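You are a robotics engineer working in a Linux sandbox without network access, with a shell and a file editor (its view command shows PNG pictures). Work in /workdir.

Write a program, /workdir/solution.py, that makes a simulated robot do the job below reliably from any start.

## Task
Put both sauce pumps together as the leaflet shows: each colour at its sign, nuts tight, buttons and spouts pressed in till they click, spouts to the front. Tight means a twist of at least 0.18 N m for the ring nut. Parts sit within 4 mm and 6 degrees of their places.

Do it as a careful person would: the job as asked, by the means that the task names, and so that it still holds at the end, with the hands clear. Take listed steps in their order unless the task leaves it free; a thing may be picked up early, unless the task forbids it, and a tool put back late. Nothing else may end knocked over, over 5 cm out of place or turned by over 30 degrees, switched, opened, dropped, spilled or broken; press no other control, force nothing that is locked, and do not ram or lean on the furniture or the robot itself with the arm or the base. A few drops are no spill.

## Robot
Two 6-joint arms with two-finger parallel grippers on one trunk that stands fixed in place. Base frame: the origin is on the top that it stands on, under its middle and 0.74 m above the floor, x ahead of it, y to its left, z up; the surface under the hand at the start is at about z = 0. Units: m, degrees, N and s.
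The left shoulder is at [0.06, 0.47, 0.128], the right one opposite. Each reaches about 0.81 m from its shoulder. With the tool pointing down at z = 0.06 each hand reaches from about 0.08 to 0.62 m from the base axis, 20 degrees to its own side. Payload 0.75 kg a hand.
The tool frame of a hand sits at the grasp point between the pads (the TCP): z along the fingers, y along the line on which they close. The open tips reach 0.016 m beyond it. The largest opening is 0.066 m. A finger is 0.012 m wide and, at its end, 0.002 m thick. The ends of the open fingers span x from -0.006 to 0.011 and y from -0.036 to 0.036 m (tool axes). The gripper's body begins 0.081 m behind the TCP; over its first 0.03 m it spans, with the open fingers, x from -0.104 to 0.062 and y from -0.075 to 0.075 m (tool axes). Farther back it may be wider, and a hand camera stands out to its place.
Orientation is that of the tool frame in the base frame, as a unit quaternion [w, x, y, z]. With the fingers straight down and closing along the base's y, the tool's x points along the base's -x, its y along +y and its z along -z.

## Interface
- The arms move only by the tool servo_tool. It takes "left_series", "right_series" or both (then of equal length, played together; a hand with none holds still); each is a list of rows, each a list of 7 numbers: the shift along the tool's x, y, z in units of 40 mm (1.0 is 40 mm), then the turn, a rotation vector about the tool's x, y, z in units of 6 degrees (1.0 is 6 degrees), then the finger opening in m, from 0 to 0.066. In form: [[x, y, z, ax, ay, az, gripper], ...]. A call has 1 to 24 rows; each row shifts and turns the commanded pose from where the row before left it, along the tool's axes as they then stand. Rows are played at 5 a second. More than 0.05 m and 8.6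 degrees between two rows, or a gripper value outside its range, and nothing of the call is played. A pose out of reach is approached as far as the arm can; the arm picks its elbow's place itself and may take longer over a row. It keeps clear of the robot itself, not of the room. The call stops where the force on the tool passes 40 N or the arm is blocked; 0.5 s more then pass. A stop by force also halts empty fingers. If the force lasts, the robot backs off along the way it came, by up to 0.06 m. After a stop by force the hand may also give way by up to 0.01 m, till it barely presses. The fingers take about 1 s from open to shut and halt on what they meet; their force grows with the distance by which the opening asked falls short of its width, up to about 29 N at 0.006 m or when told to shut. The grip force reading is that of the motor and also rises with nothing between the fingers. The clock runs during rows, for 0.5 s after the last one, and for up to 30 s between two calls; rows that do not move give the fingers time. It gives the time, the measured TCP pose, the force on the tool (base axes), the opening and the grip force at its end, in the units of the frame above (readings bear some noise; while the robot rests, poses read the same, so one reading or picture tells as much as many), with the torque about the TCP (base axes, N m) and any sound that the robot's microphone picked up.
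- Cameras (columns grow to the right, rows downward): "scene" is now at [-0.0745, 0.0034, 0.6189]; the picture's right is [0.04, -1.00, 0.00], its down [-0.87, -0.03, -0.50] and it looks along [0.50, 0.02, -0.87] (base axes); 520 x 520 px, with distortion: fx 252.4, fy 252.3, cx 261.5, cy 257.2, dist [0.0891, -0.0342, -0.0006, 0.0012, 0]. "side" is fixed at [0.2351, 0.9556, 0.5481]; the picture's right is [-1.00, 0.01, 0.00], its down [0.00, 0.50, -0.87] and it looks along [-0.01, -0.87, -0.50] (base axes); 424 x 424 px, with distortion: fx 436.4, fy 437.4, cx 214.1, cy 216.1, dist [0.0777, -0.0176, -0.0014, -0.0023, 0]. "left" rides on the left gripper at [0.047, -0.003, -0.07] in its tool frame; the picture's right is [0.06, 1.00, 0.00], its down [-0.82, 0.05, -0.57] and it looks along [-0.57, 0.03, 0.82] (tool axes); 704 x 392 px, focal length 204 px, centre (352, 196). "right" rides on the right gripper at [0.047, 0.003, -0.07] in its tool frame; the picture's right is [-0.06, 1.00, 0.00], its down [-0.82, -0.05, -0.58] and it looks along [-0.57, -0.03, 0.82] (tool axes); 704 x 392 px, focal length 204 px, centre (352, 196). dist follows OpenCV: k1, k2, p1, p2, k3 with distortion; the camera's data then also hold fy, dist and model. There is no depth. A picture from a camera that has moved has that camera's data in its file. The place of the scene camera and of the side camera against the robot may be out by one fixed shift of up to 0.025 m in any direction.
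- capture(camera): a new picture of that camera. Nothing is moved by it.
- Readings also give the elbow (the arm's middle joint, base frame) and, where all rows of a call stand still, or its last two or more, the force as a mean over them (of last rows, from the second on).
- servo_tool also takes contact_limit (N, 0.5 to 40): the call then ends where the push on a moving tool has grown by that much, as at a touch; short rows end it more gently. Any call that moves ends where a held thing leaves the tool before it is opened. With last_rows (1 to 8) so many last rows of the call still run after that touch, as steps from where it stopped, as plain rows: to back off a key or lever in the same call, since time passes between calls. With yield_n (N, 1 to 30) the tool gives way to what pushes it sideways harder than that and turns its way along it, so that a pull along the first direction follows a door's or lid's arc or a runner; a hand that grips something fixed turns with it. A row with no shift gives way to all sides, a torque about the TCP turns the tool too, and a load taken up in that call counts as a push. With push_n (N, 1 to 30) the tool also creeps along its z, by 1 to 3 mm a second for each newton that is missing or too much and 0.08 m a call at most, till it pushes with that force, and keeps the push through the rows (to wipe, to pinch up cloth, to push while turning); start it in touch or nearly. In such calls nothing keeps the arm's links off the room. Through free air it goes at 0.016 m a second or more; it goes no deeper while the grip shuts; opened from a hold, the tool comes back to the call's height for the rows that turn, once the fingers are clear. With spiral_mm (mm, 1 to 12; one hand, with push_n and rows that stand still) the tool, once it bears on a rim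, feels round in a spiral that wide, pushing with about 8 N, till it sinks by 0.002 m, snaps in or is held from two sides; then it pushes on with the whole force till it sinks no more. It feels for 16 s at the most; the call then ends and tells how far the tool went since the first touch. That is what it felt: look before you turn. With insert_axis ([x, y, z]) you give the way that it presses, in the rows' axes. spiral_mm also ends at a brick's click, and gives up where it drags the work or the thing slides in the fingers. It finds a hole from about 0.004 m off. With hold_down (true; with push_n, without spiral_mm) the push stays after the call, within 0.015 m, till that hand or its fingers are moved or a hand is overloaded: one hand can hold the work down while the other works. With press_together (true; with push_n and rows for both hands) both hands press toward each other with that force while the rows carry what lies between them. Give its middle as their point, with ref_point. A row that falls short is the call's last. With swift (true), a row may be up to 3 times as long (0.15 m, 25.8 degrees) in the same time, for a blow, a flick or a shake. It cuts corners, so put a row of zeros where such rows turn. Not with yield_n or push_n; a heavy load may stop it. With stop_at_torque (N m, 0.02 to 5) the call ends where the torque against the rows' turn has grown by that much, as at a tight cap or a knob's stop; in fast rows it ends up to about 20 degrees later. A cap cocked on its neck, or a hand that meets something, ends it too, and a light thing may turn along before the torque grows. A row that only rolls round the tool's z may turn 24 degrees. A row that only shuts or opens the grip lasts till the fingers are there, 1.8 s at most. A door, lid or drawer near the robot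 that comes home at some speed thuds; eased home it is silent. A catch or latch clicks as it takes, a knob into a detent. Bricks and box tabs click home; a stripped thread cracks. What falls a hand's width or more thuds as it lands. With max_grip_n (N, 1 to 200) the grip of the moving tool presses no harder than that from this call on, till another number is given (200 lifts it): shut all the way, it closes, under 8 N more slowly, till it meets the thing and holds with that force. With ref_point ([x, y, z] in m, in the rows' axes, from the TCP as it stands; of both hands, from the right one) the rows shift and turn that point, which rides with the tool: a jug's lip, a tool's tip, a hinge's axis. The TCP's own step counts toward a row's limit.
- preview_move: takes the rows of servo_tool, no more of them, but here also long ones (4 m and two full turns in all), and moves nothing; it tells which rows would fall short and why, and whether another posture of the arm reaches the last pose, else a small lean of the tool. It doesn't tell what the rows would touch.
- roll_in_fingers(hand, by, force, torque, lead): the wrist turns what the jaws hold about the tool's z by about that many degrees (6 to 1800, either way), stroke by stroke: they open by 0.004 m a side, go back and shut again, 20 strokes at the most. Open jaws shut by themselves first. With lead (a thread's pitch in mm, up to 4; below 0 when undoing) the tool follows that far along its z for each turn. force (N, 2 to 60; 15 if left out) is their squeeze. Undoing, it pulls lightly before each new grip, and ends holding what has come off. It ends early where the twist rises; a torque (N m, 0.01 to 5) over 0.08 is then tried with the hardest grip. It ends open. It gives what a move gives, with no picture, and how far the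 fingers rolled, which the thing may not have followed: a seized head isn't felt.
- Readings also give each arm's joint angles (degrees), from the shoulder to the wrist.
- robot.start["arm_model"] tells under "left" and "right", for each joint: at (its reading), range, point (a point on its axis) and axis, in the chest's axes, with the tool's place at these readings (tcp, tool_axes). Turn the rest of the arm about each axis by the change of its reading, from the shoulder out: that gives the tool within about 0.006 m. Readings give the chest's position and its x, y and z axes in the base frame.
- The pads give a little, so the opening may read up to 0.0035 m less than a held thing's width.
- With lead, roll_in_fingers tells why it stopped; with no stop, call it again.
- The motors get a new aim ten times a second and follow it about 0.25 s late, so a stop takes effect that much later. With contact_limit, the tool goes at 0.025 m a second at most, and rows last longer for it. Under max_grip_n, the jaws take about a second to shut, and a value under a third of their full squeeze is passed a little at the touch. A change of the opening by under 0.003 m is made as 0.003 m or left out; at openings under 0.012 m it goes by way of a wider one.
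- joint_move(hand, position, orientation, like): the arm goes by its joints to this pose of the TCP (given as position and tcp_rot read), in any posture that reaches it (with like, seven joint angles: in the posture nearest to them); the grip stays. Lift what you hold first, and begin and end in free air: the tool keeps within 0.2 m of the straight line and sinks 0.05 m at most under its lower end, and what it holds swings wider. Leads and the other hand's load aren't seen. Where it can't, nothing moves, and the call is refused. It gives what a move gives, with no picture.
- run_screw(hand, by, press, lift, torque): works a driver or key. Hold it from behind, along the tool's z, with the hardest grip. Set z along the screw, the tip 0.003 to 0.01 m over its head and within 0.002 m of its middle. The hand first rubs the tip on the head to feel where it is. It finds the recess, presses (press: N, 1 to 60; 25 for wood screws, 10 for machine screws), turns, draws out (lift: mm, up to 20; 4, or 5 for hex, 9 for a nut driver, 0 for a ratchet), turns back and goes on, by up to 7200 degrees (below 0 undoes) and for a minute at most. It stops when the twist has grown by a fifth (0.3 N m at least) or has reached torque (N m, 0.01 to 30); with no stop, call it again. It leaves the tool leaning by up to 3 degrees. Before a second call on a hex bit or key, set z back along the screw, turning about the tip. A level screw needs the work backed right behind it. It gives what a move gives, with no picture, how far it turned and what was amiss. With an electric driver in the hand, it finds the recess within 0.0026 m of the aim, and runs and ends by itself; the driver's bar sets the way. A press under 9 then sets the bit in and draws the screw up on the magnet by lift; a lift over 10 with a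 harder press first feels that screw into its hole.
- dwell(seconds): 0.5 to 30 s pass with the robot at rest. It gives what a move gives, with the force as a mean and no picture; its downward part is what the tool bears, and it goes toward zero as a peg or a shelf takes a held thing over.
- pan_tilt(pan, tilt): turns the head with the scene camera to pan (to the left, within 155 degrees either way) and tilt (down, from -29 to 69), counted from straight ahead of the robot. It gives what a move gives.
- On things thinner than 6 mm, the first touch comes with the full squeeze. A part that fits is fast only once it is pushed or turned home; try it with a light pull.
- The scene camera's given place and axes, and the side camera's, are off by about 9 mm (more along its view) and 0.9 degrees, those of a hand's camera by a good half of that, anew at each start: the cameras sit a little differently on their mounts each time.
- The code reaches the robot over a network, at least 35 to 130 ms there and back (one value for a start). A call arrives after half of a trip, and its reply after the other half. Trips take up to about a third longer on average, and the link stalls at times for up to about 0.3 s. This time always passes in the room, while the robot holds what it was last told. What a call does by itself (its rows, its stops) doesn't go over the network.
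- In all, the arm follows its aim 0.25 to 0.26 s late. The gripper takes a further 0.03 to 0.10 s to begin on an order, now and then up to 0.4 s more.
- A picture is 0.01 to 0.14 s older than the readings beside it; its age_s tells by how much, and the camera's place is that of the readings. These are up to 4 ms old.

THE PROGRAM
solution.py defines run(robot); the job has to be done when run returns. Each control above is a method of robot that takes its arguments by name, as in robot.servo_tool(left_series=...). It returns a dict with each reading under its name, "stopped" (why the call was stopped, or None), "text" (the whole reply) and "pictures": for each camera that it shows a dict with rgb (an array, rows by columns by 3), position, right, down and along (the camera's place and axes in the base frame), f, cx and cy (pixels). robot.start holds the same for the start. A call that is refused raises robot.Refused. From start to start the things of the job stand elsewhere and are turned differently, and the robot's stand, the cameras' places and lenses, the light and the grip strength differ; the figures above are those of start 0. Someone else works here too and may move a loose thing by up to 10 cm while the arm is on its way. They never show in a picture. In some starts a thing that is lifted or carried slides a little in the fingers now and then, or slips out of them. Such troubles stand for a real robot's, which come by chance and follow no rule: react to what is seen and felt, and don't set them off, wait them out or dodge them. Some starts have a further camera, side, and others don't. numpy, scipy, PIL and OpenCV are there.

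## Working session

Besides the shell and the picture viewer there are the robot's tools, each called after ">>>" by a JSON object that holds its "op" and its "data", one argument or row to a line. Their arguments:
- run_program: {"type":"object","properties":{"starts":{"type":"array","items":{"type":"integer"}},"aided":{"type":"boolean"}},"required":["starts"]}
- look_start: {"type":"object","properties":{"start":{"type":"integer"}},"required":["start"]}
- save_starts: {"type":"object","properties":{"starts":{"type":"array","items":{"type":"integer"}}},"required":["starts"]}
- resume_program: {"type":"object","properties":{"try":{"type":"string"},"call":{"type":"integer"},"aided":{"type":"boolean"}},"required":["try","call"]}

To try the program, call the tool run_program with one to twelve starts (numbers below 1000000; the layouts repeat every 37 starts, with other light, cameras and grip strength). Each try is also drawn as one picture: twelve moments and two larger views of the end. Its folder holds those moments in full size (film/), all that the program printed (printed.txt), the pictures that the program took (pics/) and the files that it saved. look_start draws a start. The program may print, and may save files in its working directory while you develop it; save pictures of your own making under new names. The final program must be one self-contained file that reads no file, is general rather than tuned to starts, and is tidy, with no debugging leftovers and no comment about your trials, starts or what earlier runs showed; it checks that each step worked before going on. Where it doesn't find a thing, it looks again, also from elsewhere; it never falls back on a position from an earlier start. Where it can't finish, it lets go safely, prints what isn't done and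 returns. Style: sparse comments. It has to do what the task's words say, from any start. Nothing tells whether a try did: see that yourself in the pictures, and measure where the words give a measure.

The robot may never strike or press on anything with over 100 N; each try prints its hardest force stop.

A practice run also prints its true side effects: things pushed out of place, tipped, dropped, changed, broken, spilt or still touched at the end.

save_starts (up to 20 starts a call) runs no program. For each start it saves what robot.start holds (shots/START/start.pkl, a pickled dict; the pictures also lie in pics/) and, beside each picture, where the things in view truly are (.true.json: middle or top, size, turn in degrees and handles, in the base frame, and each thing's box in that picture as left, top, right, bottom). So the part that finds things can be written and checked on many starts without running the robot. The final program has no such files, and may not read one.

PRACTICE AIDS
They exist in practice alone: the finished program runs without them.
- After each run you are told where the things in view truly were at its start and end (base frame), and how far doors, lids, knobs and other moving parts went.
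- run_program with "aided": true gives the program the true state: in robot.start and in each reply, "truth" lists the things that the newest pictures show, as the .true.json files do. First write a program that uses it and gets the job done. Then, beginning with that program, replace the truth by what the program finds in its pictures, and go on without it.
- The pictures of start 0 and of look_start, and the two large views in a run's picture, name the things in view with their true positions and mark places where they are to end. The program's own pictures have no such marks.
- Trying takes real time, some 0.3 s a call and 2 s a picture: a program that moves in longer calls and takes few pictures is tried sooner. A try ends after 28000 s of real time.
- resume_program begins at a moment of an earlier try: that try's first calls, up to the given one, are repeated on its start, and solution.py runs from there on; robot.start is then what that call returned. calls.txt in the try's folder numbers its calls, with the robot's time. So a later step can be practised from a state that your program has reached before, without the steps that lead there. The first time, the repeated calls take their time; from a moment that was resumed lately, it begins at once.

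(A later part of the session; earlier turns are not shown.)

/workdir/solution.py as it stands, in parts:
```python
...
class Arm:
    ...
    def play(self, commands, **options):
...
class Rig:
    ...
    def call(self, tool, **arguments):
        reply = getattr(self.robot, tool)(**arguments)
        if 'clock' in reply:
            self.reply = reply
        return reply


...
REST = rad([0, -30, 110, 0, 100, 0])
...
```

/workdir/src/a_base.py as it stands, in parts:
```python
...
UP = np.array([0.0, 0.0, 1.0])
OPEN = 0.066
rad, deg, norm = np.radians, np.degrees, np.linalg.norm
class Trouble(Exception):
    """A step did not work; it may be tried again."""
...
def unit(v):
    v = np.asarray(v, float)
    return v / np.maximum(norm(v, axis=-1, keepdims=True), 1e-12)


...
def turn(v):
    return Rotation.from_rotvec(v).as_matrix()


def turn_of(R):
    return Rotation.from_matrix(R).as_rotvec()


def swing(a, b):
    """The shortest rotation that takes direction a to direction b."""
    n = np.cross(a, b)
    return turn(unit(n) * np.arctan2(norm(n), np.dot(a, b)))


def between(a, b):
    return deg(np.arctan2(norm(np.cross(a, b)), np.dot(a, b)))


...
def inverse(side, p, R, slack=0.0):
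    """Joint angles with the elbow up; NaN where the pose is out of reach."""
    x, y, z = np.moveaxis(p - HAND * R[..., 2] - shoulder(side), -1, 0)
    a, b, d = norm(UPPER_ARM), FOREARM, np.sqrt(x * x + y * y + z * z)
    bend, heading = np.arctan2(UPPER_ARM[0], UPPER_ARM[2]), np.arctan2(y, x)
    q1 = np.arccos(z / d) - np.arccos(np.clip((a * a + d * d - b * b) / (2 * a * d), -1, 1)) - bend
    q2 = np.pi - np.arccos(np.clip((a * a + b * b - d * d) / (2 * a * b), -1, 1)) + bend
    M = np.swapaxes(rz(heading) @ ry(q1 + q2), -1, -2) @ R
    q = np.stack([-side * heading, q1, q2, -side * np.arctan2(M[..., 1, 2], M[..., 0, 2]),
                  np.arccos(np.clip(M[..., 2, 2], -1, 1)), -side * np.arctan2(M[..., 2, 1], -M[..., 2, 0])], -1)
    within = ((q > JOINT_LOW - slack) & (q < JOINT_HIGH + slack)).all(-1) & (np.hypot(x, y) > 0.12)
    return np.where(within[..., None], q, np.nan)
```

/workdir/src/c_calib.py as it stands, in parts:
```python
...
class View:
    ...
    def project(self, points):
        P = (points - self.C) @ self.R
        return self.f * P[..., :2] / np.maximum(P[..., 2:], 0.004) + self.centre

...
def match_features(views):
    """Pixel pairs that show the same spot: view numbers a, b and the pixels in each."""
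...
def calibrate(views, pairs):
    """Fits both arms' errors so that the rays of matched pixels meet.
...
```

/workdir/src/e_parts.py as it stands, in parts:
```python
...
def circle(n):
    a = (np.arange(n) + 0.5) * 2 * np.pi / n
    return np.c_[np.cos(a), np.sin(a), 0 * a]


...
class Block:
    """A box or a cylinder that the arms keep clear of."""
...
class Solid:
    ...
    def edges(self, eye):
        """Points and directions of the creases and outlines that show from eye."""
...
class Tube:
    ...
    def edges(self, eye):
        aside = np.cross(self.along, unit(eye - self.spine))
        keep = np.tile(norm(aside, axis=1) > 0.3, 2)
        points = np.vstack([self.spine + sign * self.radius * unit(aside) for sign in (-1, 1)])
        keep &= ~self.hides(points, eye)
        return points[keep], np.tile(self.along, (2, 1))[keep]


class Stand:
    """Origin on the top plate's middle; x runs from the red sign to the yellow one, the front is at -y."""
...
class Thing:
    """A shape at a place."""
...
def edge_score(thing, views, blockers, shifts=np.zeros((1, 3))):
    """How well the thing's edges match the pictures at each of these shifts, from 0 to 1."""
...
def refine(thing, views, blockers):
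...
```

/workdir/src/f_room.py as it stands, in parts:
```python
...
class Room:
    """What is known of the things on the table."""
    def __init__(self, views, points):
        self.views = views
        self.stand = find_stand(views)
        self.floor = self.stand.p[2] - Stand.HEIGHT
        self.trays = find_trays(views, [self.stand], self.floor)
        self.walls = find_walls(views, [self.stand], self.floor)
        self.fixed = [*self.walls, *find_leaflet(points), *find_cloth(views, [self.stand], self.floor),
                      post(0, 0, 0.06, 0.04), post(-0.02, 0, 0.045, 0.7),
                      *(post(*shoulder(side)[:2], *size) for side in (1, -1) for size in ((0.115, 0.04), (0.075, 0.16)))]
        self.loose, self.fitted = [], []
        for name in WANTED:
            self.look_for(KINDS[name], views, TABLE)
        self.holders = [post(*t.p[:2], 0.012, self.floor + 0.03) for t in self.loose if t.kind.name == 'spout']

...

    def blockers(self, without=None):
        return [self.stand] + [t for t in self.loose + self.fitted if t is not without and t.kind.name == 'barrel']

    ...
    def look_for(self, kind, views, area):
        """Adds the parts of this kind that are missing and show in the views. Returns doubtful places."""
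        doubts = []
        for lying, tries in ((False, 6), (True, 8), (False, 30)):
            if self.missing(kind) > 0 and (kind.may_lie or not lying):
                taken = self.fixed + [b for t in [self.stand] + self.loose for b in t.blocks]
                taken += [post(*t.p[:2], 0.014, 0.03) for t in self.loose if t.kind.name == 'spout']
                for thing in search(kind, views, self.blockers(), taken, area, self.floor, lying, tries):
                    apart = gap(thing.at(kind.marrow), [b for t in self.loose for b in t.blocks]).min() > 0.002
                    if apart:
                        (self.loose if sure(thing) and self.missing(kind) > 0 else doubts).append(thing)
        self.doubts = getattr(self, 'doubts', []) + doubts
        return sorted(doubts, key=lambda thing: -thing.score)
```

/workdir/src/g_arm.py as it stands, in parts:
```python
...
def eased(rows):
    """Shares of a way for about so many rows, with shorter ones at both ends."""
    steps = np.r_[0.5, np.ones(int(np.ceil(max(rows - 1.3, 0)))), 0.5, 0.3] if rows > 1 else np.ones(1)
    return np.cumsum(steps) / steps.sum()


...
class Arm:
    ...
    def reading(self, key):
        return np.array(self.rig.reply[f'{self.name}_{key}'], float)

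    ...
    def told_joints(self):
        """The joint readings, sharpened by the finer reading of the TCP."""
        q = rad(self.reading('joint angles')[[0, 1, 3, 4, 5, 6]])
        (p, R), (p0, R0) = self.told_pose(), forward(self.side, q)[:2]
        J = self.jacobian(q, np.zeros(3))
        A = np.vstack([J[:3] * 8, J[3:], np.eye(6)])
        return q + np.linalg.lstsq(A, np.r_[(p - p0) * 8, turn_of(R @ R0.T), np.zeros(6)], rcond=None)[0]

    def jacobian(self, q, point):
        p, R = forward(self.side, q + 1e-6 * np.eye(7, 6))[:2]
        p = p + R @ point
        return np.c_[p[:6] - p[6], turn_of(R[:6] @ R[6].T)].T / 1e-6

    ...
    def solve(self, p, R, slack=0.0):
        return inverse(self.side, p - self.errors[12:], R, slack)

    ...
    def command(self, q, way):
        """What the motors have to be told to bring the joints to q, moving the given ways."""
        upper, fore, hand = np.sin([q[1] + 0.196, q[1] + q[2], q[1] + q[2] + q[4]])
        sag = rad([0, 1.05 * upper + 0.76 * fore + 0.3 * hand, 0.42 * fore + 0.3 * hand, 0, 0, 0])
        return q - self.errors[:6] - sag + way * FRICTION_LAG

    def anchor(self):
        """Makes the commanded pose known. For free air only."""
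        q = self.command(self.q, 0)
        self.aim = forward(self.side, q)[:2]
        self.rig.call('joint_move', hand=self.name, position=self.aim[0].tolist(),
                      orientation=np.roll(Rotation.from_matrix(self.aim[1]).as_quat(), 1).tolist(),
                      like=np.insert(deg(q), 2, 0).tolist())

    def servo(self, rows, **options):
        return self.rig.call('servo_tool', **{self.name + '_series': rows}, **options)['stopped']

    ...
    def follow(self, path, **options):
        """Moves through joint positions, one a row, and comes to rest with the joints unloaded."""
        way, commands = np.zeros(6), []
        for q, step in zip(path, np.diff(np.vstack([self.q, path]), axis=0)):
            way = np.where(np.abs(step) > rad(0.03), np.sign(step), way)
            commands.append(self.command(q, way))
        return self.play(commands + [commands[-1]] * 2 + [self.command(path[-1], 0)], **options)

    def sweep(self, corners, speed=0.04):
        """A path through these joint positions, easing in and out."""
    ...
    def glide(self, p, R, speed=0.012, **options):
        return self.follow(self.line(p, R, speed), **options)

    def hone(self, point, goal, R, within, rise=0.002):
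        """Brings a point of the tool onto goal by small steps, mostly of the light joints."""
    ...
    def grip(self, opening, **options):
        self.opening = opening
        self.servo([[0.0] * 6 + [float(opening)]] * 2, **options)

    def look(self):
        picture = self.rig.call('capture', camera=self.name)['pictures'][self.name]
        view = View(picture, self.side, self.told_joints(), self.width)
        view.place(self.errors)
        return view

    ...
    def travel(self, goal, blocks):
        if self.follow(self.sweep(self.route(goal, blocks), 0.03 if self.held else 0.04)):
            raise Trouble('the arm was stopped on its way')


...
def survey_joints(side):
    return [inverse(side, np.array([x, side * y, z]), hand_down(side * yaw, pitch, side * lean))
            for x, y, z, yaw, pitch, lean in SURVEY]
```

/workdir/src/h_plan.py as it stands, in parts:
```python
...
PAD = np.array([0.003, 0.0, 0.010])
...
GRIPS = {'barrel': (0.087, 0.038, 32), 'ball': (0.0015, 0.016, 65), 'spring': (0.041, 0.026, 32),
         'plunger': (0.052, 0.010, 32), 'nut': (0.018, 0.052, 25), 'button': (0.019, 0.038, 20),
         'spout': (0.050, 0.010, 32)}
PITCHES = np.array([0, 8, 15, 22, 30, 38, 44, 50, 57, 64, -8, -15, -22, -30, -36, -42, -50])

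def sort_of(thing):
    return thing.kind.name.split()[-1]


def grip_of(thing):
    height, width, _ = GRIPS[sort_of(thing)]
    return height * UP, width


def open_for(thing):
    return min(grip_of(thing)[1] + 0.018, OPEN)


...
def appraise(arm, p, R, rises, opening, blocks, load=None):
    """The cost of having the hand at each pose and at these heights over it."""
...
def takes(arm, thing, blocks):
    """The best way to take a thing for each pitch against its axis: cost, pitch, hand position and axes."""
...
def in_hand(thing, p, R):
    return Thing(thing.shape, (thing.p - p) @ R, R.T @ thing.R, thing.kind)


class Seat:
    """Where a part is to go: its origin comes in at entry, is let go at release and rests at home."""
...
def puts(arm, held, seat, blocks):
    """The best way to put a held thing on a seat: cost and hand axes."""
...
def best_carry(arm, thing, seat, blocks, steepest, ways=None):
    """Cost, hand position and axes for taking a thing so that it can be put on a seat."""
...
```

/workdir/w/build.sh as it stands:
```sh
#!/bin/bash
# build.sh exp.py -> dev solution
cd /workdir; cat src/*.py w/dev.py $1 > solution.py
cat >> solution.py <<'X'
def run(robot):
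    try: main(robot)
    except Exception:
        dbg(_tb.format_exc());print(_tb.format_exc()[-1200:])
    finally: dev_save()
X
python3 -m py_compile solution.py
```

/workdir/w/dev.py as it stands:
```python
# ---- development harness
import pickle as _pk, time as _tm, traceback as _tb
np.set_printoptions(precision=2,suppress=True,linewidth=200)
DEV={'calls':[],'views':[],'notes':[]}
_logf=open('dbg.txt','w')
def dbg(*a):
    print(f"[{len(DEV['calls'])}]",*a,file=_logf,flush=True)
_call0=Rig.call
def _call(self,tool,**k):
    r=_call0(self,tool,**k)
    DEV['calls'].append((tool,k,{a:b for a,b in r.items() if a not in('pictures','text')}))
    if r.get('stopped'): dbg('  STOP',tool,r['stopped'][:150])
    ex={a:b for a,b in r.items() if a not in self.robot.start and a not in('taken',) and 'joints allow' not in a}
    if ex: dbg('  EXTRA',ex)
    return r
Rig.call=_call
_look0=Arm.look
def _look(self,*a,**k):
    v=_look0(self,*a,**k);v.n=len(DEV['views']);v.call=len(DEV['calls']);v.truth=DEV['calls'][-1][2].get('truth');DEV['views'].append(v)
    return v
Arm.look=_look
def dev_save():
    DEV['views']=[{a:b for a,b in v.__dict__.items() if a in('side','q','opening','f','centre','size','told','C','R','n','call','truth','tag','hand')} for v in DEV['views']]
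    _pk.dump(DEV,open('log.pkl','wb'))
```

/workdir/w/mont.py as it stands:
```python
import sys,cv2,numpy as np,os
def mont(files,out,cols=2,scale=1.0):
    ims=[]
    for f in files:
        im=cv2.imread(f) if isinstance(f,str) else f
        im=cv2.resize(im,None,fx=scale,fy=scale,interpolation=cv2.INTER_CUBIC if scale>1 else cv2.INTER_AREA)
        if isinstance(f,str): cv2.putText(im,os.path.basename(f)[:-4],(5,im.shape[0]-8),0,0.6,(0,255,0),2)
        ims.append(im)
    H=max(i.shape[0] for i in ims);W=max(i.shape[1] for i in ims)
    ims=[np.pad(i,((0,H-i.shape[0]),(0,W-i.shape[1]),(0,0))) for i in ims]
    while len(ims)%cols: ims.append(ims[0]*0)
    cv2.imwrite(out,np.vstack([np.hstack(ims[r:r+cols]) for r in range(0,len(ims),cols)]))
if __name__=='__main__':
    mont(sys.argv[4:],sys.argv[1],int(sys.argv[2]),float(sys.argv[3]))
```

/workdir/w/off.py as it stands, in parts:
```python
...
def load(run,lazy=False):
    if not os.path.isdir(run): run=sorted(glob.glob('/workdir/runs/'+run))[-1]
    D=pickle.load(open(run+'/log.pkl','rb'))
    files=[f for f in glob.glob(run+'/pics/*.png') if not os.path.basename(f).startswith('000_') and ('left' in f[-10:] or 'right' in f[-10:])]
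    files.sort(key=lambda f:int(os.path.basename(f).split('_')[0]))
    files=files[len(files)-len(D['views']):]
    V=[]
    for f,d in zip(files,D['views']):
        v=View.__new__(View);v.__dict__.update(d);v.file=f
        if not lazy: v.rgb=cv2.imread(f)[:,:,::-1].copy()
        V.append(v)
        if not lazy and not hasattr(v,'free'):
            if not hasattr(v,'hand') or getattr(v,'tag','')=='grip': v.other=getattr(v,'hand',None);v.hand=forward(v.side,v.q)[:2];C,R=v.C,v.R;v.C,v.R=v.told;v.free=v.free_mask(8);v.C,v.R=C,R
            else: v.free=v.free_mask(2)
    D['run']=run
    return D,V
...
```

```bash
cd /workdir && python3 - <<'EOF'
p='/workdir/src/h_plan.py';s=open(p).read()
s=s.replace("""    height, width, _ = GRIPS[sort_of(thing)]
    return height * UP, width
""","""    height, width, _ = GRIPS[sort_of(thing)]
    return (height if upright(thing) else min(height, 0.032)) * UP, width
""").replace("""def grip_of""","""def upright(thing):
    return thing.R[2, 2] > 0.9


def grip_of""").replace("57, 64, -8","57, 63, -8")
open(p,'w').write(s)
p='/workdir/src/f_room.py';s=open(p).read()
s=s.replace("self.fixed = [*self.walls,","self.fixed = [Block([0, 0, self.floor - 1.002], [2, 2, 1]), *self.walls,")
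s=s.replace("        self.doubts = getattr(self, 'doubts', []) + doubts\n","        self.doubts = getattr(self, 'doubts', []) + doubts\n")
s=s.replace("return [self.stand] + [t for t in self.loose + self.fitted if t is not without and t.kind.name == 'barrel']",
"return [self.stand] + [t for t in self.loose + self.fitted if t is not without and t.kind.name in solid]")
s=s.replace("def blockers(self, without=None):","def blockers(self, without=None, solid=('barrel', 'nut')):")
open(p,'w').write(s)
EOF
cat > src/i_job.py <<'EOF'
# ---------------------------------------------------------------- the job

NECK_TOP, BARREL_TOP, SOCKET_TOP = 0.0153, 0.0273, 0.0133
# Heights over the stand's plate of a part's origin: as it comes in, as it is let go, and at home.
HEIGHTS = {'barrel': (NECK_TOP, -0.058, -0.0647), 'ball': (BARREL_TOP + 0.011, BARREL_TOP + 0.011, -0.045),
           'spring': (BARREL_TOP, BARREL_TOP - 0.03, -0.05), 'plunger': (BARREL_TOP, BARREL_TOP - 0.02, 0.0),
           'nut': (0.07, 0.02, 0.005), 'button': (0.07, 0.06, 0.05), 'spout': (SOCKET_TOP, 0.0, -0.007)}
IN_FINGERS = np.r_[0.003, 0.0015, 0.003, rad([0.7, 4, 1])]


class Job:
    def __init__(self, robot):
        self.rig = Rig(robot)
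        self.arms = self.rig.arms
        self.pumps = {colour: {} for colour in Stand.NECKS}

    def survey(self):
        views = []
        for arm in self.arms:
            arm.anchor()
            arm.follow(arm.sweep([REST]))
        for arm in self.arms:
            for q in survey_joints(arm.side):
                arm.follow(arm.sweep([q]))
                views.append(arm.look())
            arm.follow(arm.sweep([REST]))
        errors, points = calibrate(views, match_features(views))
        for arm in self.arms:
            arm.errors = errors[arm.side]
        self.room = Room(views, points)

    def blocks(self, arm, without=None):
        return self.room.blocks(without) + [b for other in self.arms if other is not arm for b in other.blocks()]

    def go(self, arm, p, R):
        for other in self.arms:
            if other is not arm and np.abs(other.q - REST).max() > 0.15:
                other.travel(REST, self.blocks(other))
        q = arm.solve(p, R, rad(3))
        if np.isnan(q).any():
            raise Trouble('out of reach')
        arm.travel(q, self.blocks(arm))

    def take(self, arm, thing, p, R):
        grasp = in_hand(thing, p, R)
        arm.opening = open_for(thing)
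        self.go(arm, p + 0.065 * UP, R)
        view = arm.look()
        before = thing.p
        if thing.kind.name == 'ball':
            refine(thing, [view], [])
        else:
            fit(thing, [view], self.room.blockers(thing), np.r_[0.003, 0.003, 0.0005, rad([0.5, 0.5, 2 if upright(thing) else 4])])
            thing.score = edge_score(thing, [view], self.room.blockers(thing))[0]
        dbg('take', arm.name, thing.kind.name, 'tilt %.0f' % between(R[:, 2], -UP), 'moved', (thing.p - before) * 1000, 'score %.2f' % thing.score);show(view, thing)
        R = thing.R @ grasp.R.T
        p = thing.p - R @ grasp.p
        arm.glide(p + 0.012 * UP, R)
        arm.hone(PAD, p + R @ PAD + 0.012 * UP, R, 0.0015, 0.004)
        arm.glide(p, R, 0.006)
        miss = arm.hone(PAD, p + R @ PAD, R, 0.0012, 0.0015)
        arm.grip(0.0)
        held = in_hand(thing, *arm.pose)
        point = held.at(grip_of(thing)[0])
        D = swing(held.R[:, 2], unit(held.R[:, 2] * [1, 0, 1]))
        held.p, held.R = point * [1, 0, 1] + D @ (held.p - point), D @ held.R
        arm.held = held
        self.room.loose.remove(thing)
        dbg('  miss', miss * 1000, 'point', point * 1000, 'width %.1f' % (arm.width * 1000))
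        arm.glide(p + 0.065 * UP, R)

    def in_room(self, arm):
        p, R = arm.pose
        return Thing(arm.held.shape, p + R @ arm.held.p, R @ arm.held.R, arm.held.kind)

    def inspect(self, arm, view):
        """Measures how the part sits in the fingers."""
        thing, (p, R) = self.in_room(arm), arm.pose
        if thing.kind.name != 'ball':
            fit(thing, [view], [], IN_FINGERS, (0.002, 0.001, 0.0005, 0.0003), R, p + R @ PAD)
            score = edge_score(thing, [view], [])[0]
            held = in_hand(thing, p, R)
            dbg('  in hand', (held.p - arm.held.p) * 1000, deg(turn_of(held.R @ arm.held.R.T)), 'score %.2f' % score, 'width %.1f' % (arm.width * 1000))
            arm.held = held
        show(view, thing)

    def seat(self, sort, colour, leeway=0):
        stand = self.room.stand
        at = Stand.NECKS[colour] + Stand.TO_SOCKET * (sort == 'spout')
        facing = np.arctan2(-stand.R[1, 1], -stand.R[0, 1]) if sort == 'spout' else None
        return Seat(*(stand.at(at) + z * UP for z in HEIGHTS[sort]), facing, leeway)

    def carry(self, arm, colour):
        sort = sort_of(arm.held)
        seat = self.seat(sort, colour)
        cost, R = puts(arm, arm.held, seat, self.blocks(arm))
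        if not np.isfinite(cost):
            raise Trouble('out of reach')
        aside, views = unit(R[:, 0] * [1, 1, 0]), []
        for shift in (0.025, -0.025):
            p = seat.entry - R @ arm.held.p + 0.03 * UP - 0.03 * aside + shift * R[:, 1]
            if np.isfinite(appraise(arm, p[None], R[None], [0], arm.width, self.blocks(arm), arm.held.at(arm.held.shape.cloud))):
                self.go(arm, p, R)
                views.append(arm.look())
                self.inspect(arm, views[-1])
                views[-1].held = self.in_room(arm)
        if views:
            stand = self.room.stand
            before = stand.at(Stand.NECKS[colour])
            fit(stand, views, [v.held for v in views] + self.room.fitted, [0.002, 0.002, 0.001, 0.002, 0.002, 0.005], (0.001, 0.0005, 0.0003), pivot=before)
            dbg('  neck moved', (stand.at(Stand.NECKS[colour]) - before) * 1000, len(views));show(views[-1], stand)
        seat = self.seat(sort, colour)
        if sort != 'ball':
            R = swing(R @ arm.held.R[:, 2], UP) @ R
        self.go(arm, seat.entry + 0.008 * UP - R @ arm.held.p, R)
        self.inspect(arm, arm.look())
        if sort != 'ball':
            R = swing(R @ arm.held.R[:, 2], UP) @ R
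        miss = arm.hone(arm.held.p, seat.entry + 0.003 * UP, R, 0.0004)
        dbg('  hone', miss * 1000, 'lean %.1f' % between(self.in_room(arm).R[:, 2], UP))
        return seat, R

    def sink(self, arm, depth):
        """Lowers the hand by the shoulder alone, which keeps its aim. Returns how far it fell short."""
        q, z = arm.q, self.in_room(arm).p[2]
        step = np.eye(6)[1] * -depth / arm.jacobian(q, arm.held.p)[2, 1]
        arm.follow([q + step * s for s in eased(depth / 0.004)])
        return self.in_room(arm).p[2] - z + depth

    def let_go(self, arm):
        thing = self.in_room(arm)
        arm.grip(min(arm.width + 0.012, OPEN))
        arm.held = None
        p, R = arm.pose
        arm.glide(p + 0.04 * UP, R)
        return thing

    def drop_in(self, arm, colour):
        seat, R = self.carry(arm, colour)
        sort = sort_of(arm.held)
        if sort != 'ball':
            short = self.sink(arm, 0.011)
            dbg('  sink short %.1f' % (short * 1000), (self.in_room(arm).p - seat.entry) * 1000, arm.reading('contact_force'))
            show(arm.look(), self.in_room(arm))
            arm.glide(seat.release - R @ arm.held.p, R, 0.006)
            dbg('  down', (self.in_room(arm).p - seat.release) * 1000, arm.reading('contact_force'))
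        thing = self.let_go(arm)
        thing.p, thing.R = seat.home, np.eye(3)
        self.room.fitted.append(thing)
        self.pumps[colour][sort] = thing
        show(arm.look(), thing)

    def step(self, sort):
        for colour in self.pumps:
            name = f'{colour} {sort}' if f'{colour} {sort}' in KINDS else sort
            seat = self.seat(sort, colour)
            ways = [(*best_carry(arm, thing, seat, self.blocks(arm, thing), GRIPS[sort][2]), arm, thing)
                    for thing in self.room.loose if thing.kind.name == name for arm in self.arms]
            cost, p, R, arm, thing = min(ways, key=lambda way: way[0])
            dbg('STEP', sort, colour, ['%.1f' % w[0] for w in ways])
            self.take(arm, thing, p, R)
            self.drop_in(arm, colour)


EOF
cat >> w/dev.py <<'EOF'
_shots=[]
def show(v,*things,label=''):
    t=things[0];c=t.at(t.kind.core) if t.kind else t.p;u=v.project(c);s=2 if t.kind else 1;w,h=(352,300)
    if not t.kind: u=np.array([352,120.])
    u=np.clip(u,[88,75],[616,317]) if t.kind else u
    M=np.array([[-s,0,w/2+s*u[0]],[0,-s,h/2+s*u[1]]]);im=cv2.warpAffine(np.ascontiguousarray(v.rgb[:,:,::-1]),M,(w,h),flags=cv2.INTER_CUBIC)
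    for t in things:
        for q in v.project(t.edges(v,[])[0])@M[:,:2].T+M[:,2]: cv2.circle(im,(int(q[0]*8),int(q[1]*8)),7,(0,255,0),-1,cv2.LINE_AA,3)
    cv2.putText(im,f"{len(_shots)} [{len(DEV['calls'])}] {label}",(3,14),0,.5,(255,255,0),2);cv2.imwrite(f'show{len(_shots):03d}.jpg',im);_shots.append(0)
def dev_state(job):
    rm=job.room;views=rm.views;rm.views=[];rig=job.rig;rb=rig.robot;rig.robot=None;rp=rig.reply;rig.reply=None
    def enc(t): return None if t is None else (t.kind.name if t.kind else type(t.shape).__name__,t.p,t.R)
    S=dict(arms=[(a.errors,a.opening,a.aim,enc(a.held)) for a in job.arms],stand=enc(rm.stand),floor=rm.floor,trays=[enc(t) for t in rm.trays],
      fixed=[(b.middle,b.half,b.R) for b in rm.fixed],holders=[(b.middle,b.half,b.R) for b in rm.holders],loose=[enc(t) for t in rm.loose],pumps={c:{k:enc(t) for k,t in p.items()} for c,p in job.pumps.items()})
    rm.views=views;rig.robot=rb;rig.reply=rp
    n=len(DEV['calls'])+DEV.get('base',0);_pk.dump(S,open(f'state{n}.pkl','wb'));dbg('STATE',n)
def dev_restore(job,S):
    def dec(e):
        if e is None: return None
        return Thing(KINDS[e[0]].shape,e[1],e[2],KINDS[e[0]]) if e[0] in KINDS else Thing(globals()[e[0]](),e[1],e[2])
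    for a,(e,o,aim,h) in zip(job.arms,S['arms']): a.errors,a.opening,a.aim,a.held=e,o,aim,dec(h)
    rm=job.room=Room.__new__(Room);rm.views=[];rm.stand=dec(S['stand']);rm.floor=S['floor'];rm.trays=[dec(t) for t in S['trays']]
    rm.fixed=[Block(*b) for b in S['fixed']];rm.holders=[Block(*b) for b in S['holders']];rm.loose=[dec(t) for t in S['loose']]
    job.pumps={c:{k:dec(t) for k,t in p.items()} for c,p in S['pumps'].items()};rm.fitted=[t for p in job.pumps.values() for t in p.values()]
EOF
sed -i "s/    if ex: dbg('  EXTRA',ex)/    ex={a:b for a,b in ex.items() if 'mean' not in a and a!='truth'}\n    if ex: dbg('  EXTRA',ex)/" w/dev.py
cat > w/e_1.py <<'EOF'
def main(robot):
    job=Job(robot);job.survey();dev_state(job)
    dbg([(t.kind.name,int(t.score*100)) for t in job.room.loose])
    for s in ('barrel','ball','spring','plunger'):
        job.step(s);dev_state(job)
EOF
w/build.sh w/e_1.py
```

```text
(no output)
```

>>> {"op": "run_program", "data": {
  "starts": [0,5]
}}

```text
start 0: the program ran to its end; ended at 193 s after 98 calls; force stops 0; side effects: none; picture: runs/010_start0/film.png
truly, at the start (base frame, m): sauce stand middle [0.199, -0.001, 0.071], turned -10.0 degrees; pump barrel middle [0.353, 0.351, 0.054], turned -167.0 degrees; valve ball middle [0.29, 0.438, 0.016], turned 134.0 degrees; pump spring middle [0.388, 0.295, 0.033], turned -150.0 degrees; red plunger middle [0.304, -0.298, 0.04], turned 33.0 degrees; pump barrel middle [0.429, -0.121, 0.046], turned 80.0 degrees; valve ball middle [0.423, -0.391, 0.008], turned -89.0 degrees; pump spring middle [0.194, -0.383, 0.033], turned 155.0 degrees; yellow plunger middle [0.289, 0.318, 0.04], turned 16.0 degrees; ring nut middle [0.237, 0.408, 0.022], turned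 -93.0 degrees; red pump button middle [0.232, 0.331, 0.022], turned -93.0 degrees; spout middle [0.322, 0.24, 0.044], turned -93.0 degrees; ring nut middle [0.225, -0.205, 0.022], turned -87.0 degrees; yellow pump button middle [0.242, -0.267, 0.022], turned 76.0 degrees; spout middle [0.328, -0.362, 0.044], turned -87.0 degrees; grey parts tray middle [0.287, 0.33, 0.015], turned -93.0 degrees
truly, at the end (base frame, m): sauce stand middle [0.199, -0.001, 0.071], turned -10.0 degrees; pump barrel middle [0.143, 0.024, 0.107], turned 155.0 degrees; valve ball middle [0.29, 0.438, 0.016], turned 134.0 degrees; pump spring middle [0.388, 0.295, 0.033], turned -150.0 degrees; red plunger middle [0.304, -0.298, 0.04], turned 33.0 degrees; pump barrel middle [0.429, -0.121, 0.046], turned 80.0 degrees; valve ball middle [0.423, -0.391, 0.008], turned -89.0 degrees; pump spring middle [0.194, -0.383, 0.033], turned 155.0 degrees; yellow plunger middle [0.289, 0.318, 0.04], turned 16.0 degrees; ring nut middle [0.237, 0.408, 0.022], turned -93.0 degrees; red pump button middle [0.232, 0.331, 0.022], turned -93.0 degrees; spout middle [0.322, 0.24, 0.044], turned -93.0 degrees; ring nut middle [0.225, -0.205, 0.022], turned -87.0 degrees; yellow pump button middle [0.242, -0.267, 0.022], turned 76.0 degrees; spout middle [0.328, -0.362, 0.044], turned -87.0 degrees; purple parts tray middle [0.284, -0.277, 0.015], turned -87.0 degrees
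Traceback (most recent call last):
  File "solution.py", line 1358, in run
    try: main(robot)
         ~~~~^^^^^^^
  File "solution.py", line 1356, in main
    job.step(s);dev_state(job)
    ~~~~~~~~^^^
  File "solution.py", line 1299, in step
    self.take(arm, thing, p, R)
    ~~~~~~~~~^^^^^^^^^^^^^^^^^^
  File "solution.py", line 1183, in take
    grasp = in_hand(thing, p, R)
  File "solution.py", line 1099, in in_hand
    return Thing(thing.shape, (thing.p - p) @ R, R.T @ thing.R, thing.kind)
                               ~~~~~~~~^~~
TypeError: unsupported operand type(s) for -: 'float' and 'NoneType'

start 5: the program ran to its end; ended at 187 s after 95 calls; force stops 0; side effects: none; picture: runs/010_start5/film.png
truly, at the start (base frame, m): sauce stand middle [0.277, -0.006, 0.071], turned -172.0 degrees; pump barrel middle [0.359, 0.232, 0.054], turned -80.0 degrees; valve ball middle [0.325, 0.096, 0.008], turned -3.0 degrees; pump spring middle [0.438, 0.289, 0.033], turned -75.0 degrees; red plunger middle [0.299, -0.39, 0.04], turned 101.0 degrees; pump barrel middle [0.389, -0.211, 0.054], turned 166.0 degrees; valve ball middle [0.246, -0.286, 0.016], turned 137.0 degrees; pump spring middle [0.206, -0.338, 0.025], turned -30.0 degrees; yellow plunger middle [0.214, 0.147, 0.032], turned -6.0 degrees; ring nut middle [0.27, 0.322, 0.022], turned -78.0 degrees; red pump button middle [0.305, 0.196, 0.022], turned 4.0 degrees; spout middle [0.396, 0.182, 0.044], turned -78.0 degrees; ring nut middle [0.311, -0.229, 0.022], turned 9.0 degrees; yellow pump button middle [0.301, -0.305, 0.022], turned -84.0 degrees; spout middle [0.404, -0.381, 0.044], turned -84.0 degrees; grey parts tray middle [0.34, 0.26, 0.015], turned -78.0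 degrees
truly, at the end (base frame, m): sauce stand middle [0.277, -0.006, 0.071], turned -172.0 degrees; pump barrel middle [0.359, 0.232, 0.054], turned -80.0 degrees; valve ball middle [0.325, 0.096, 0.008], turned -3.0 degrees; pump spring middle [0.438, 0.289, 0.033], turned -75.0 degrees; red plunger middle [0.299, -0.39, 0.04], turned 101.0 degrees; pump barrel middle [0.339, -0.012, 0.107], turned -170.0 degrees; valve ball middle [0.246, -0.286, 0.016], turned 137.0 degrees; pump spring middle [0.206, -0.338, 0.025], turned -30.0 degrees; yellow plunger middle [0.214, 0.147, 0.032], turned -6.0 degrees; ring nut middle [0.27, 0.322, 0.022], turned -78.0 degrees; red pump button middle [0.305, 0.196, 0.022], turned 4.0 degrees; spout middle [0.396, 0.182, 0.044], turned -78.0 degrees; ring nut middle [0.311, -0.229, 0.022], turned 9.0 degrees; yellow pump button middle [0.301, -0.305, 0.022], turned -84.0 degrees; spout middle [0.404, -0.381, 0.044], turned -84.0 degrees; yellow t-shirt middle [0.568, -0.033, 0.038], its own corners (two of the hem, then the upper outer ends) [[0.653, -0.044, 0.002], [0.563, -0.06, 0.002], [0.55, 0.067, 0.001], [0.625, -0.108, 0.002]], the middle of its top edge [0.479, 0.028, 0.001], 17% lying open
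Traceback (most recent call last):
  File "solution.py", line 1358, in run
    try: main(robot)
         ~~~~^^^^^^^
  File "solution.py", line 1356, in main
    job.step(s);dev_state(job)
    ~~~~~~~~^^^
  File "solution.py", line 1299, in step
    self.take(arm, thing, p, R)
    ~~~~~~~~~^^^^^^^^^^^^^^^^^^
  File "solution.py", line 1183, in take
    grasp = in_hand(thing, p, R)
  File "solution.py", line 1099, in in_hand
    return Thing(thing.shape, (thing.p - p) @ R, R.T @ thing.R, thing.kind)
                               ~~~~~~~~^~~
TypeError: unsupported operand type(s) for -: 'float' and 'NoneType'
```

```bash
cd /workdir && cat > w/sh.sh <<'EOF'
#!/bin/bash
# sh.sh run first last [cols] -> w/a.png
cd /workdir; python3 - "$@" <<'X'
import sys,glob,cv2;sys.path.insert(0,'w');from mont import mont
a=sys.argv[1:];F=[]
for spec in a:
    r,rng=spec.split(':');d=sorted(glob.glob('runs/*'+r))[-1];fs=sorted(glob.glob(d+'/**/show*.jpg',recursive=True))
    for p in rng.split(','):
        i,j=(p.split('-')*2)[:2];F+=fs[int(i):int(j)+1]
mont([cv2.imread(f) for f in F],'w/a.png',min(4,len(F)),1)
X
EOF
chmod +x w/sh.sh; ls runs/010_start0 | head -20; cat runs/010_start0/dbg.txt runs/010_start5/dbg.txt | grep -v '^ \|Trace'; w/sh.sh 010_start0:0-7 010_start5:0-7
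```

```text
calls.txt
dbg.txt
film
film.png
log.pkl
pics
printed.txt
show000.jpg
show001.jpg
show002.jpg
show003.jpg
show004.jpg
show005.jpg
show006.jpg
solution.py
state74.pkl
[74] STATE 74
[74] [('red button', 70), ('yellow button', 74), ('red plunger', 61), ('yellow plunger', 60), ('nut', 58), ('nut', 51), ('barrel', 67), ('barrel', 54), ('spout', 57), ('spout', 49), ('spring', 51), ('spring', 48), ('ball', 80), ('ball', 56)]
[74] STEP barrel red ['inf', '0.5', '0.4', 'inf']
[76] take left barrel tilt 0 moved [-0.17 -0.27  0.26] score 0.60
[79]   miss [-0.12 -0.    0.99] point [3.01 0.29 9.16] width 36.6
[82]   in hand [ 0.01  0.65 -0.92] [-0.53 -0.29 -0.01] score 0.48 width 36.6
[84]   in hand [-0.16  0.1   0.27] [-0.12  0.08 -0.  ] score 0.48 width 36.6
[84]   neck moved [0.43 1.14 0.27] 2
[86]   in hand [ 0.24 -0.03 -0.71] [ 0.02 -0.08  0.  ] score 0.45 width 36.6
[92]   hone [ 0.58 -0.81 -1.3 ] lean 0.4
[93]   sink short -1.0 [-0.85  0.74 -7.72] [-0.9  1.1 -1.3]
[95]   down [-0.56  0.94 -2.33] [ 0.8 -3.4  0. ]
[98] STEP barrel yellow ['inf', 'inf']
TypeError: unsupported operand type(s) for -: 'float' and 'NoneType'

[74] STATE 74
[74] [('red button', 69), ('yellow button', 74), ('red plunger', 56), ('yellow plunger', 57), ('nut', 63), ('nut', 58), ('barrel', 67), ('barrel', 63), ('spout', 54), ('spout', 45), ('spring', 54), ('spring', 31), ('ball', 84), ('ball', 81)]
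[74] STEP barrel red ['inf', '0.8', '1.2', 'inf']
[76] take right barrel tilt 15 moved [-0.15 -0.78  0.36] score 0.63
[80]   miss [-0.18  0.3  -0.1 ] point [ 1.98  0.84 10.5 ] width 36.4
[83]   in hand [0.56 0.39 0.11] [ 0.07  0.38 -0.04] score 0.44 width 36.4
[89]   hone [-0.36 -0.12  4.28] lean 0.1
[90]   sink short 3.3 [-0.2  -1.11 -9.01] [-0.9 -3.  -1.5]
[92]   down [ 0.37 -0.6  -1.74] [ 7.8 12.7  3.5]
[95] STEP barrel yellow ['inf', 'inf']
TypeError: unsupported operand type(s) for -: 'float' and 'NoneType'
```

View /workdir/w/a.png

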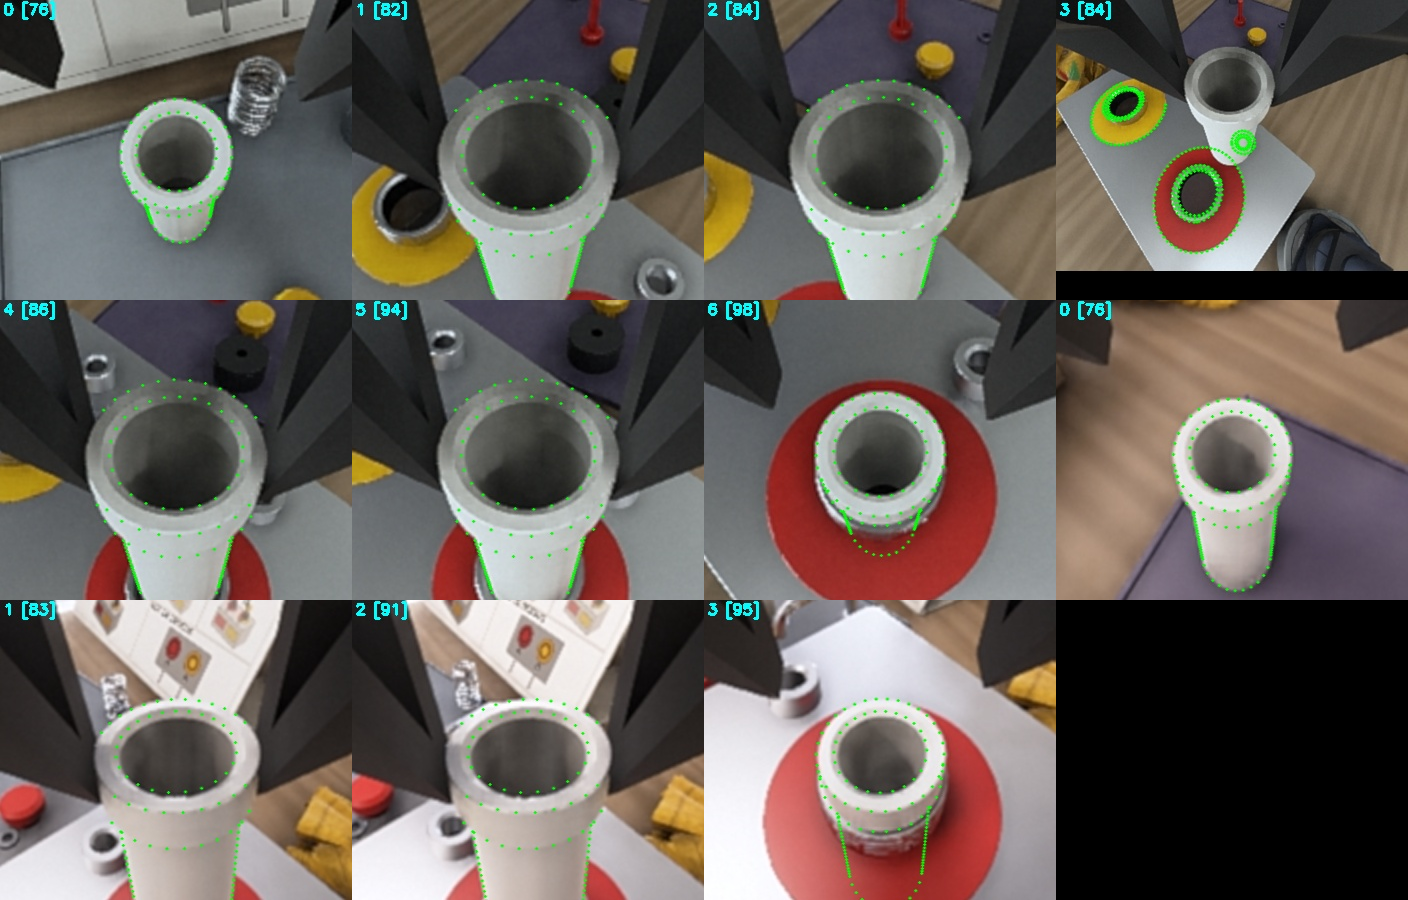

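```bash
cd /workdir && cat >> w/off.py <<'EOF'
def restore(run,n=None):
    d=sorted(glob.glob('/workdir/runs/*'+run))[-1];fs=sorted(glob.glob(d+'/state*.pkl'),key=lambda f:int(f.split('state')[-1][:-4]))
    f=fs[-1] if n is None else f'{d}/state{n}.pkl'
    src=open('/workdir/w/dev.py').read();exec(src[src.index('def dev_restore'):],globals())
    class RB: start=None
    D=pickle.load(open(d+'/log.pkl','rb'));n=int(f.split('state')[-1][:-4])-D.get('base',0);RB.start=[c[2] for c in D['calls'][:n] if 'clock' in c[2]][-1]
    job=Job(RB);dev_restore(job,pickle.load(open(f,'rb')));job.D=D;return job
def dbg(*a): print(*a)
def show(*a,**k): pass
EOF
cat > w/t_hone.py <<'EOF'
exec(open('/workdir/w/off.py').read())
def trace(run,a,b):
    job=restore(run);C=job.D['calls'];aim={}
    for i,(tool,k,r) in enumerate(C):
        if tool=='joint_move': aim[k['hand']]=(np.array(k['position']),Rotation.from_quat(np.roll(k['orientation'],-1)).as_matrix())
        if 'clock' not in r: continue
        for arm in job.arms:
            rows=k.get(arm.name+'_series')
            if not rows: continue
            q0=arm.told_joints();p,R=aim[arm.name];Q=[]
            for w in rows: p=p+R@np.array(w[:3])*.04;R=R@turn(rad(np.array(w[3:6])*6));Q.append(inverse(arm.side,p,R,1))
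            aim[arm.name]=p,R;job.rig.reply=r;q1=arm.told_joints()
            if a<=i<b:
                sag=q1-arm.errors[:6]*0-(arm.command(q1+arm.errors[:6],0))
                print(i,len(rows),'q',deg(q1).round(0),'push',deg(Q[-2]+sag-q0),'moved',deg(q1-q0),'lag',deg(Q[-2]+sag-q1))
        job.rig.reply=r
if __name__=='__main__':
    trace(sys.argv[1],int(sys.argv[2]),int(sys.argv[3]))
EOF
export OMP_NUM_THREADS=1; python3 w/t_hone.py 010_start0 84 95;python3 w/t_hone.py 010_start5 81 92
python3 -c "
exec(open('w/off.py').read())
job=restore('010_start0');seat=job.seat('barrel','yellow');arm=job.arms[1]
t=[t for t in job.room.loose if t.kind.name=='barrel' and t.p[1]<0][0]
for c,pi,p,R in takes(arm,t,job.blocks(arm,t)): print(pi,'%.1f %.1f'%(c,puts(arm,in_hand(t,p,R),seat,job.blocks(arm,t))[0]),end=' | ')
"
```

```text
84 7 q [ 78.  21.  59.   5. 100.  19.] push [ -2.09 -15.51  29.42   0.71 -14.43  -2.32] moved [ -1.92 -13.94  28.58   0.51 -14.07  -2.29] lag [-0.17 -1.57  0.84  0.2  -0.35 -0.03]
86 4 q [78. 20. 60.  5. 99. 19.] push [-0.18 -1.32  1.57 -0.   -0.97  0.34] moved [-0.1  -0.07  1.05  0.17 -0.92  0.07] lag [-0.09 -1.25  0.51 -0.17 -0.06  0.27]
87 4 q [ 78.  20.  60.   5. 100.  19.] push [ 0.25 -1.62  0.8  -0.48 -0.01  0.31] moved [ 0.11 -0.37  0.27 -0.3   0.07  0.06] lag [ 0.14 -1.25  0.54 -0.17 -0.08  0.25]
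88 4 q [ 78.  20.  60.   5. 100.  19.] push [ 0.02 -0.    0.    0.25 -0.44  0.25] moved [-0.02 -0.01 -0.21  0.08 -0.01  0.  ] lag [ 0.03  0.01  0.21  0.17 -0.42  0.24]
89 4 q [ 78.  20.  60.   5. 100.  19.] push [ 0.02 -0.   -0.    0.01  0.4   0.24] moved [-0.01 -0.   -0.01  0.11  0.16 -0.07] lag [ 0.03  0.    0.01 -0.11  0.24  0.31]
90 4 q [78. 20. 60.  5. 99. 19.] push [-0.01  0.    0.   -0.34 -0.38  0.29] moved [-0.04 -0.   -0.07 -0.21 -0.2   0.09] lag [ 0.03  0.    0.07 -0.13 -0.18  0.2 ]
91 4 q [ 78.  20.  59.   6. 100.  19.] push [ 0.18 -0.   -0.    0.37  0.57 -0.  ] moved [-0.1  -0.   -0.12  0.42  0.49 -0.18] lag [ 0.29  0.    0.12 -0.06  0.08  0.18]
92 8 q [ 78.  22.  59.   6. 100.  19.] push [ 0.    2.35 -0.   -0.    0.    0.  ] moved [-0.08  1.62 -0.13  0.19  0.17 -0.06] lag [ 0.08  0.73  0.13 -0.19 -0.17  0.06]
94 16 q [78. 20. 76.  5. 85. 19.] push [  0.21  -3.43  16.86  -0.68 -16.14   0.02] moved [  0.2   -2.09  16.17  -0.39 -15.56  -0.12] lag [ 0.01 -1.34  0.69 -0.29 -0.58  0.14]
81 14 q [59. 26. 51.  0. 87. -5.] push [ 20.17  25.62 -50.14   0.63  25.51  -2.34] moved [ 20.26  24.11 -49.26   0.28  25.02  -2.15] lag [-0.09  1.51 -0.88  0.35  0.49 -0.19]
83 4 q [59. 26. 52.  0. 85. -5.] push [-0.19  0.01  0.99  0.46 -1.09 -0.27] moved [-0.01 -0.03  1.62 -0.02 -1.51  0.02] lag [-0.18  0.04 -0.64  0.48  0.42 -0.3 ]
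84 4 q [59. 26. 52.  1. 86. -5.] push [-0.2  -1.27 -1.4   0.64  0.82 -0.36] moved [-0.07 -0.13 -0.71  0.56  0.65 -0.36] lag [-0.13 -1.14 -0.69  0.08  0.17  0.  ]
85 4 q [59. 26. 52.  0. 86. -5.] push [-0.02 -0.   -0.   -0.36 -0.6   0.3 ] moved [ 0.01 -0.01  0.08 -0.13 -0.28 -0.01] lag [-0.02  0.01 -0.08 -0.23 -0.32  0.31]
86 4 q [59. 26. 52.  0. 86. -5.] push [-0.02  0.    0.   -0.28 -0.39  0.31] moved [ 0.02 -0.01  0.04 -0.22 -0.17  0.15] lag [-0.04  0.01 -0.04 -0.06 -0.23  0.16]
87 4 q [59. 26. 52.  0. 86. -5.] push [ 0.01 -0.   -0.    0.36  0.39  0.02] moved [ 0.02 -0.02  0.06  0.02  0.07 -0.04] lag [-0.01  0.02 -0.06  0.34  0.32  0.06]
88 4 q [59. 26. 52.  0. 85. -5.] push [ 0.    0.    0.    0.35 -0.37  0.24] moved [-0.    0.01  0.51 -0.   -0.53  0.13] lag [ 0.01 -0.01 -0.51  0.36  0.16  0.12]
89 8 q [59. 26. 53.  0. 85. -5.] push [ 0.    2.12  0.   -0.    0.    0.  ] moved [ 0.01  0.4   0.71 -0.05 -0.3  -0.04] lag [-0.01  1.72 -0.71  0.05  0.3   0.04]
91 16 q [59. 25. 69.  0. 70. -5.] push [ -0.02  -2.77  15.97   0.13 -14.82  -0.06] moved [  0.03  -1.63  15.42  -0.1  -14.49   0.02] lag [-0.05 -1.14  0.55  0.23 -0.33 -0.08]
-50 0.8 0.5 | -42 0.6 0.5 | -36 0.4 0.5 | -30 0.3 0.5 | -22 0.2 0.5 | -15 0.1 0.6 | -8 0.1 0.7 | 0 0.0 inf | 8 0.0 0.6 | 15 0.1 0.4 | 22 0.1 0.5 | 30 0.3 0.5 | 38 0.5 0.6 | 44 0.6 0.6 | 50 0.8 0.7 | 57 1.0 0.7 | 
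```

```bash
cd /workdir && export OMP_NUM_THREADS=1; python3 -c "
exec(open('w/off.py').read())
job=restore('010_start5');C=job.D['calls']
for i in range(81,92):
    r=C[i][2];print(i,C[i][0],{k:v for k,v in r.items() if k not in C[0][2] or k in('clock','right_position','right_contact_force')})
print(deg(job.arms[1].errors[:6]))
"; sed -n '82,90p' runs/010_start5/calls.txt | cut -c1-200
```

```text
81 servo_tool {'clock': 169.1, 'right_position': [0.3356, -0.0126, 0.2462], 'right_contact_force': [-8.5, -14.0, -11.5], "right joints allow a turn about the tool's z of": [180.0, -170.0]}
82 capture {'taken': ''}
83 servo_tool {'clock': 170.6, 'right_position': [0.3364, -0.0115, 0.2381], 'right_contact_force': [4.3, 6.2, 0.7], "right joints allow a turn about the tool's z of": [180.0, -170.0]}
84 servo_tool {'clock': 171.9, 'right_position': [0.3349, -0.0116, 0.243], 'right_contact_force': [-7.4, -12.4, -10.9], "right joints allow a turn about the tool's z of": [180.0, -170.0]}
85 servo_tool {'clock': 173.5, 'right_position': [0.3356, -0.0111, 0.2429], 'right_contact_force': [-1.2, -3.0, -4.1], "right joints allow a turn about the tool's z of": [180.0, -170.0]}
86 servo_tool {'clock': 174.8, 'right_position': [0.3363, -0.0111, 0.2429], 'right_contact_force': [1.6, 4.3, -0.2], "right joints allow a turn about the tool's z of": [180.0, -170.0]}
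87 servo_tool {'clock': 176.2, 'right_position': [0.3359, -0.0113, 0.2426], 'right_contact_force': [2.4, 2.2, -0.8], "right joints allow a turn about the tool's z of": [180.0, -170.0]}
88 servo_tool {'clock': 177.6, 'right_position': [0.3363, -0.0107, 0.2399], 'right_contact_force': [11.1, 18.0, 8.5], "right joints allow a turn about the tool's z of": [180.0, -170.0]}
89 servo_tool {'clock': 179.7, 'right_position': [0.3364, -0.0107, 0.2321], 'right_contact_force': [-0.9, -3.0, -1.5], "right joints allow a turn about the tool's z of": [180.0, -170.0]}
90 capture {'taken': ''}
91 servo_tool {'clock': 183.7, 'right_position': [0.3363, -0.0109, 0.1661], 'right_contact_force': [7.8, 12.7, 3.5], "right joints allow a turn about the tool's z of": [180.0, -170.0]}
[-0.43  0.3  -0.02  0.15  0.92  3.54]
82 169.1 s servo_tool
83 169.1 s capture
84 170.6 s servo_tool
85 171.9 s servo_tool
86 173.5 s servo_tool
87 174.8 s servo_tool
88 176.2 s servo_tool
89 177.6 s servo_tool
90 179.7 s servo_tool
```

```bash
cd /workdir && cat > w/build.sh <<'EOF'
#!/bin/bash
# build.sh exp.py [state.pkl] -> dev solution
cd /workdir; cat src/*.py w/dev.py $1 > solution.py
if [ -n "$2" ]; then python3 - "$2" >> solution.py <<'X'
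import sys,base64
f=sys.argv[1];print("import base64\nSTATE=_pk.loads(base64.b64decode(%r))\nDEV['base']=%d"%(base64.b64encode(open(f,'rb').read()),int(f.split('state')[-1][:-4])))
X
else echo "STATE=None" >> solution.py; fi
cat >> solution.py <<'X'
def run(robot):
    try: main(robot)
    except Exception:
        dbg(_tb.format_exc());print('EXC',_tb.format_exc()[-150:])
    finally: dev_save()
X
python3 -m py_compile solution.py
EOF
sed -i "s/print(f\"\[{len(DEV\['calls'\])}\]\"/print(f\"[{len(DEV['calls'])+DEV.get('base',0)}]\"/" w/dev.py
cat > w/e_2.py <<'EOF'
def main(robot):
    job=Job(robot);dev_restore(job,STATE);arm=job.arms[1]
    for q in (rad([59,24,52,0,86,-5]),rad([40,0,90,0,90,-5])):
        arm.follow(arm.sweep([q]));q0=arm.q;c=arm.command(q,0)
        def rep(tag): dbg(tag,deg(arm.q-q),arm.reading('contact_force'))
        rep('arrive')
        for i in range(3): arm.servo([[0.]*6+[OPEN]]*4);rep('zero')
        job.rig.call('dwell',seconds=2);rep('dwell')
        for j,amp in ((4,.6),(3,.5),(0,.3)):
            for i,s in enumerate((1,-1,1,-1,0.7,0.85,1,1.15)):
                arm.play([c+np.eye(6)[j]*rad(amp)*s]*3);rep(f'j{j} {amp*s:.2f}')
            arm.play([c]*2)
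        for j,amp in ((1,1.),(2,.6)):
            for i,s in enumerate((1,1.3,1.6,1.9,2.2,0,-1,-1.3,-1.6,-1.9,0)):
                arm.play([c+np.eye(6)[j]*rad(amp)*s]*3);rep(f'j{j} {amp*s:.2f}')
EOF
w/build.sh w/e_2.py runs/010_start5/state74.pkl
```

```text
(no output)
```

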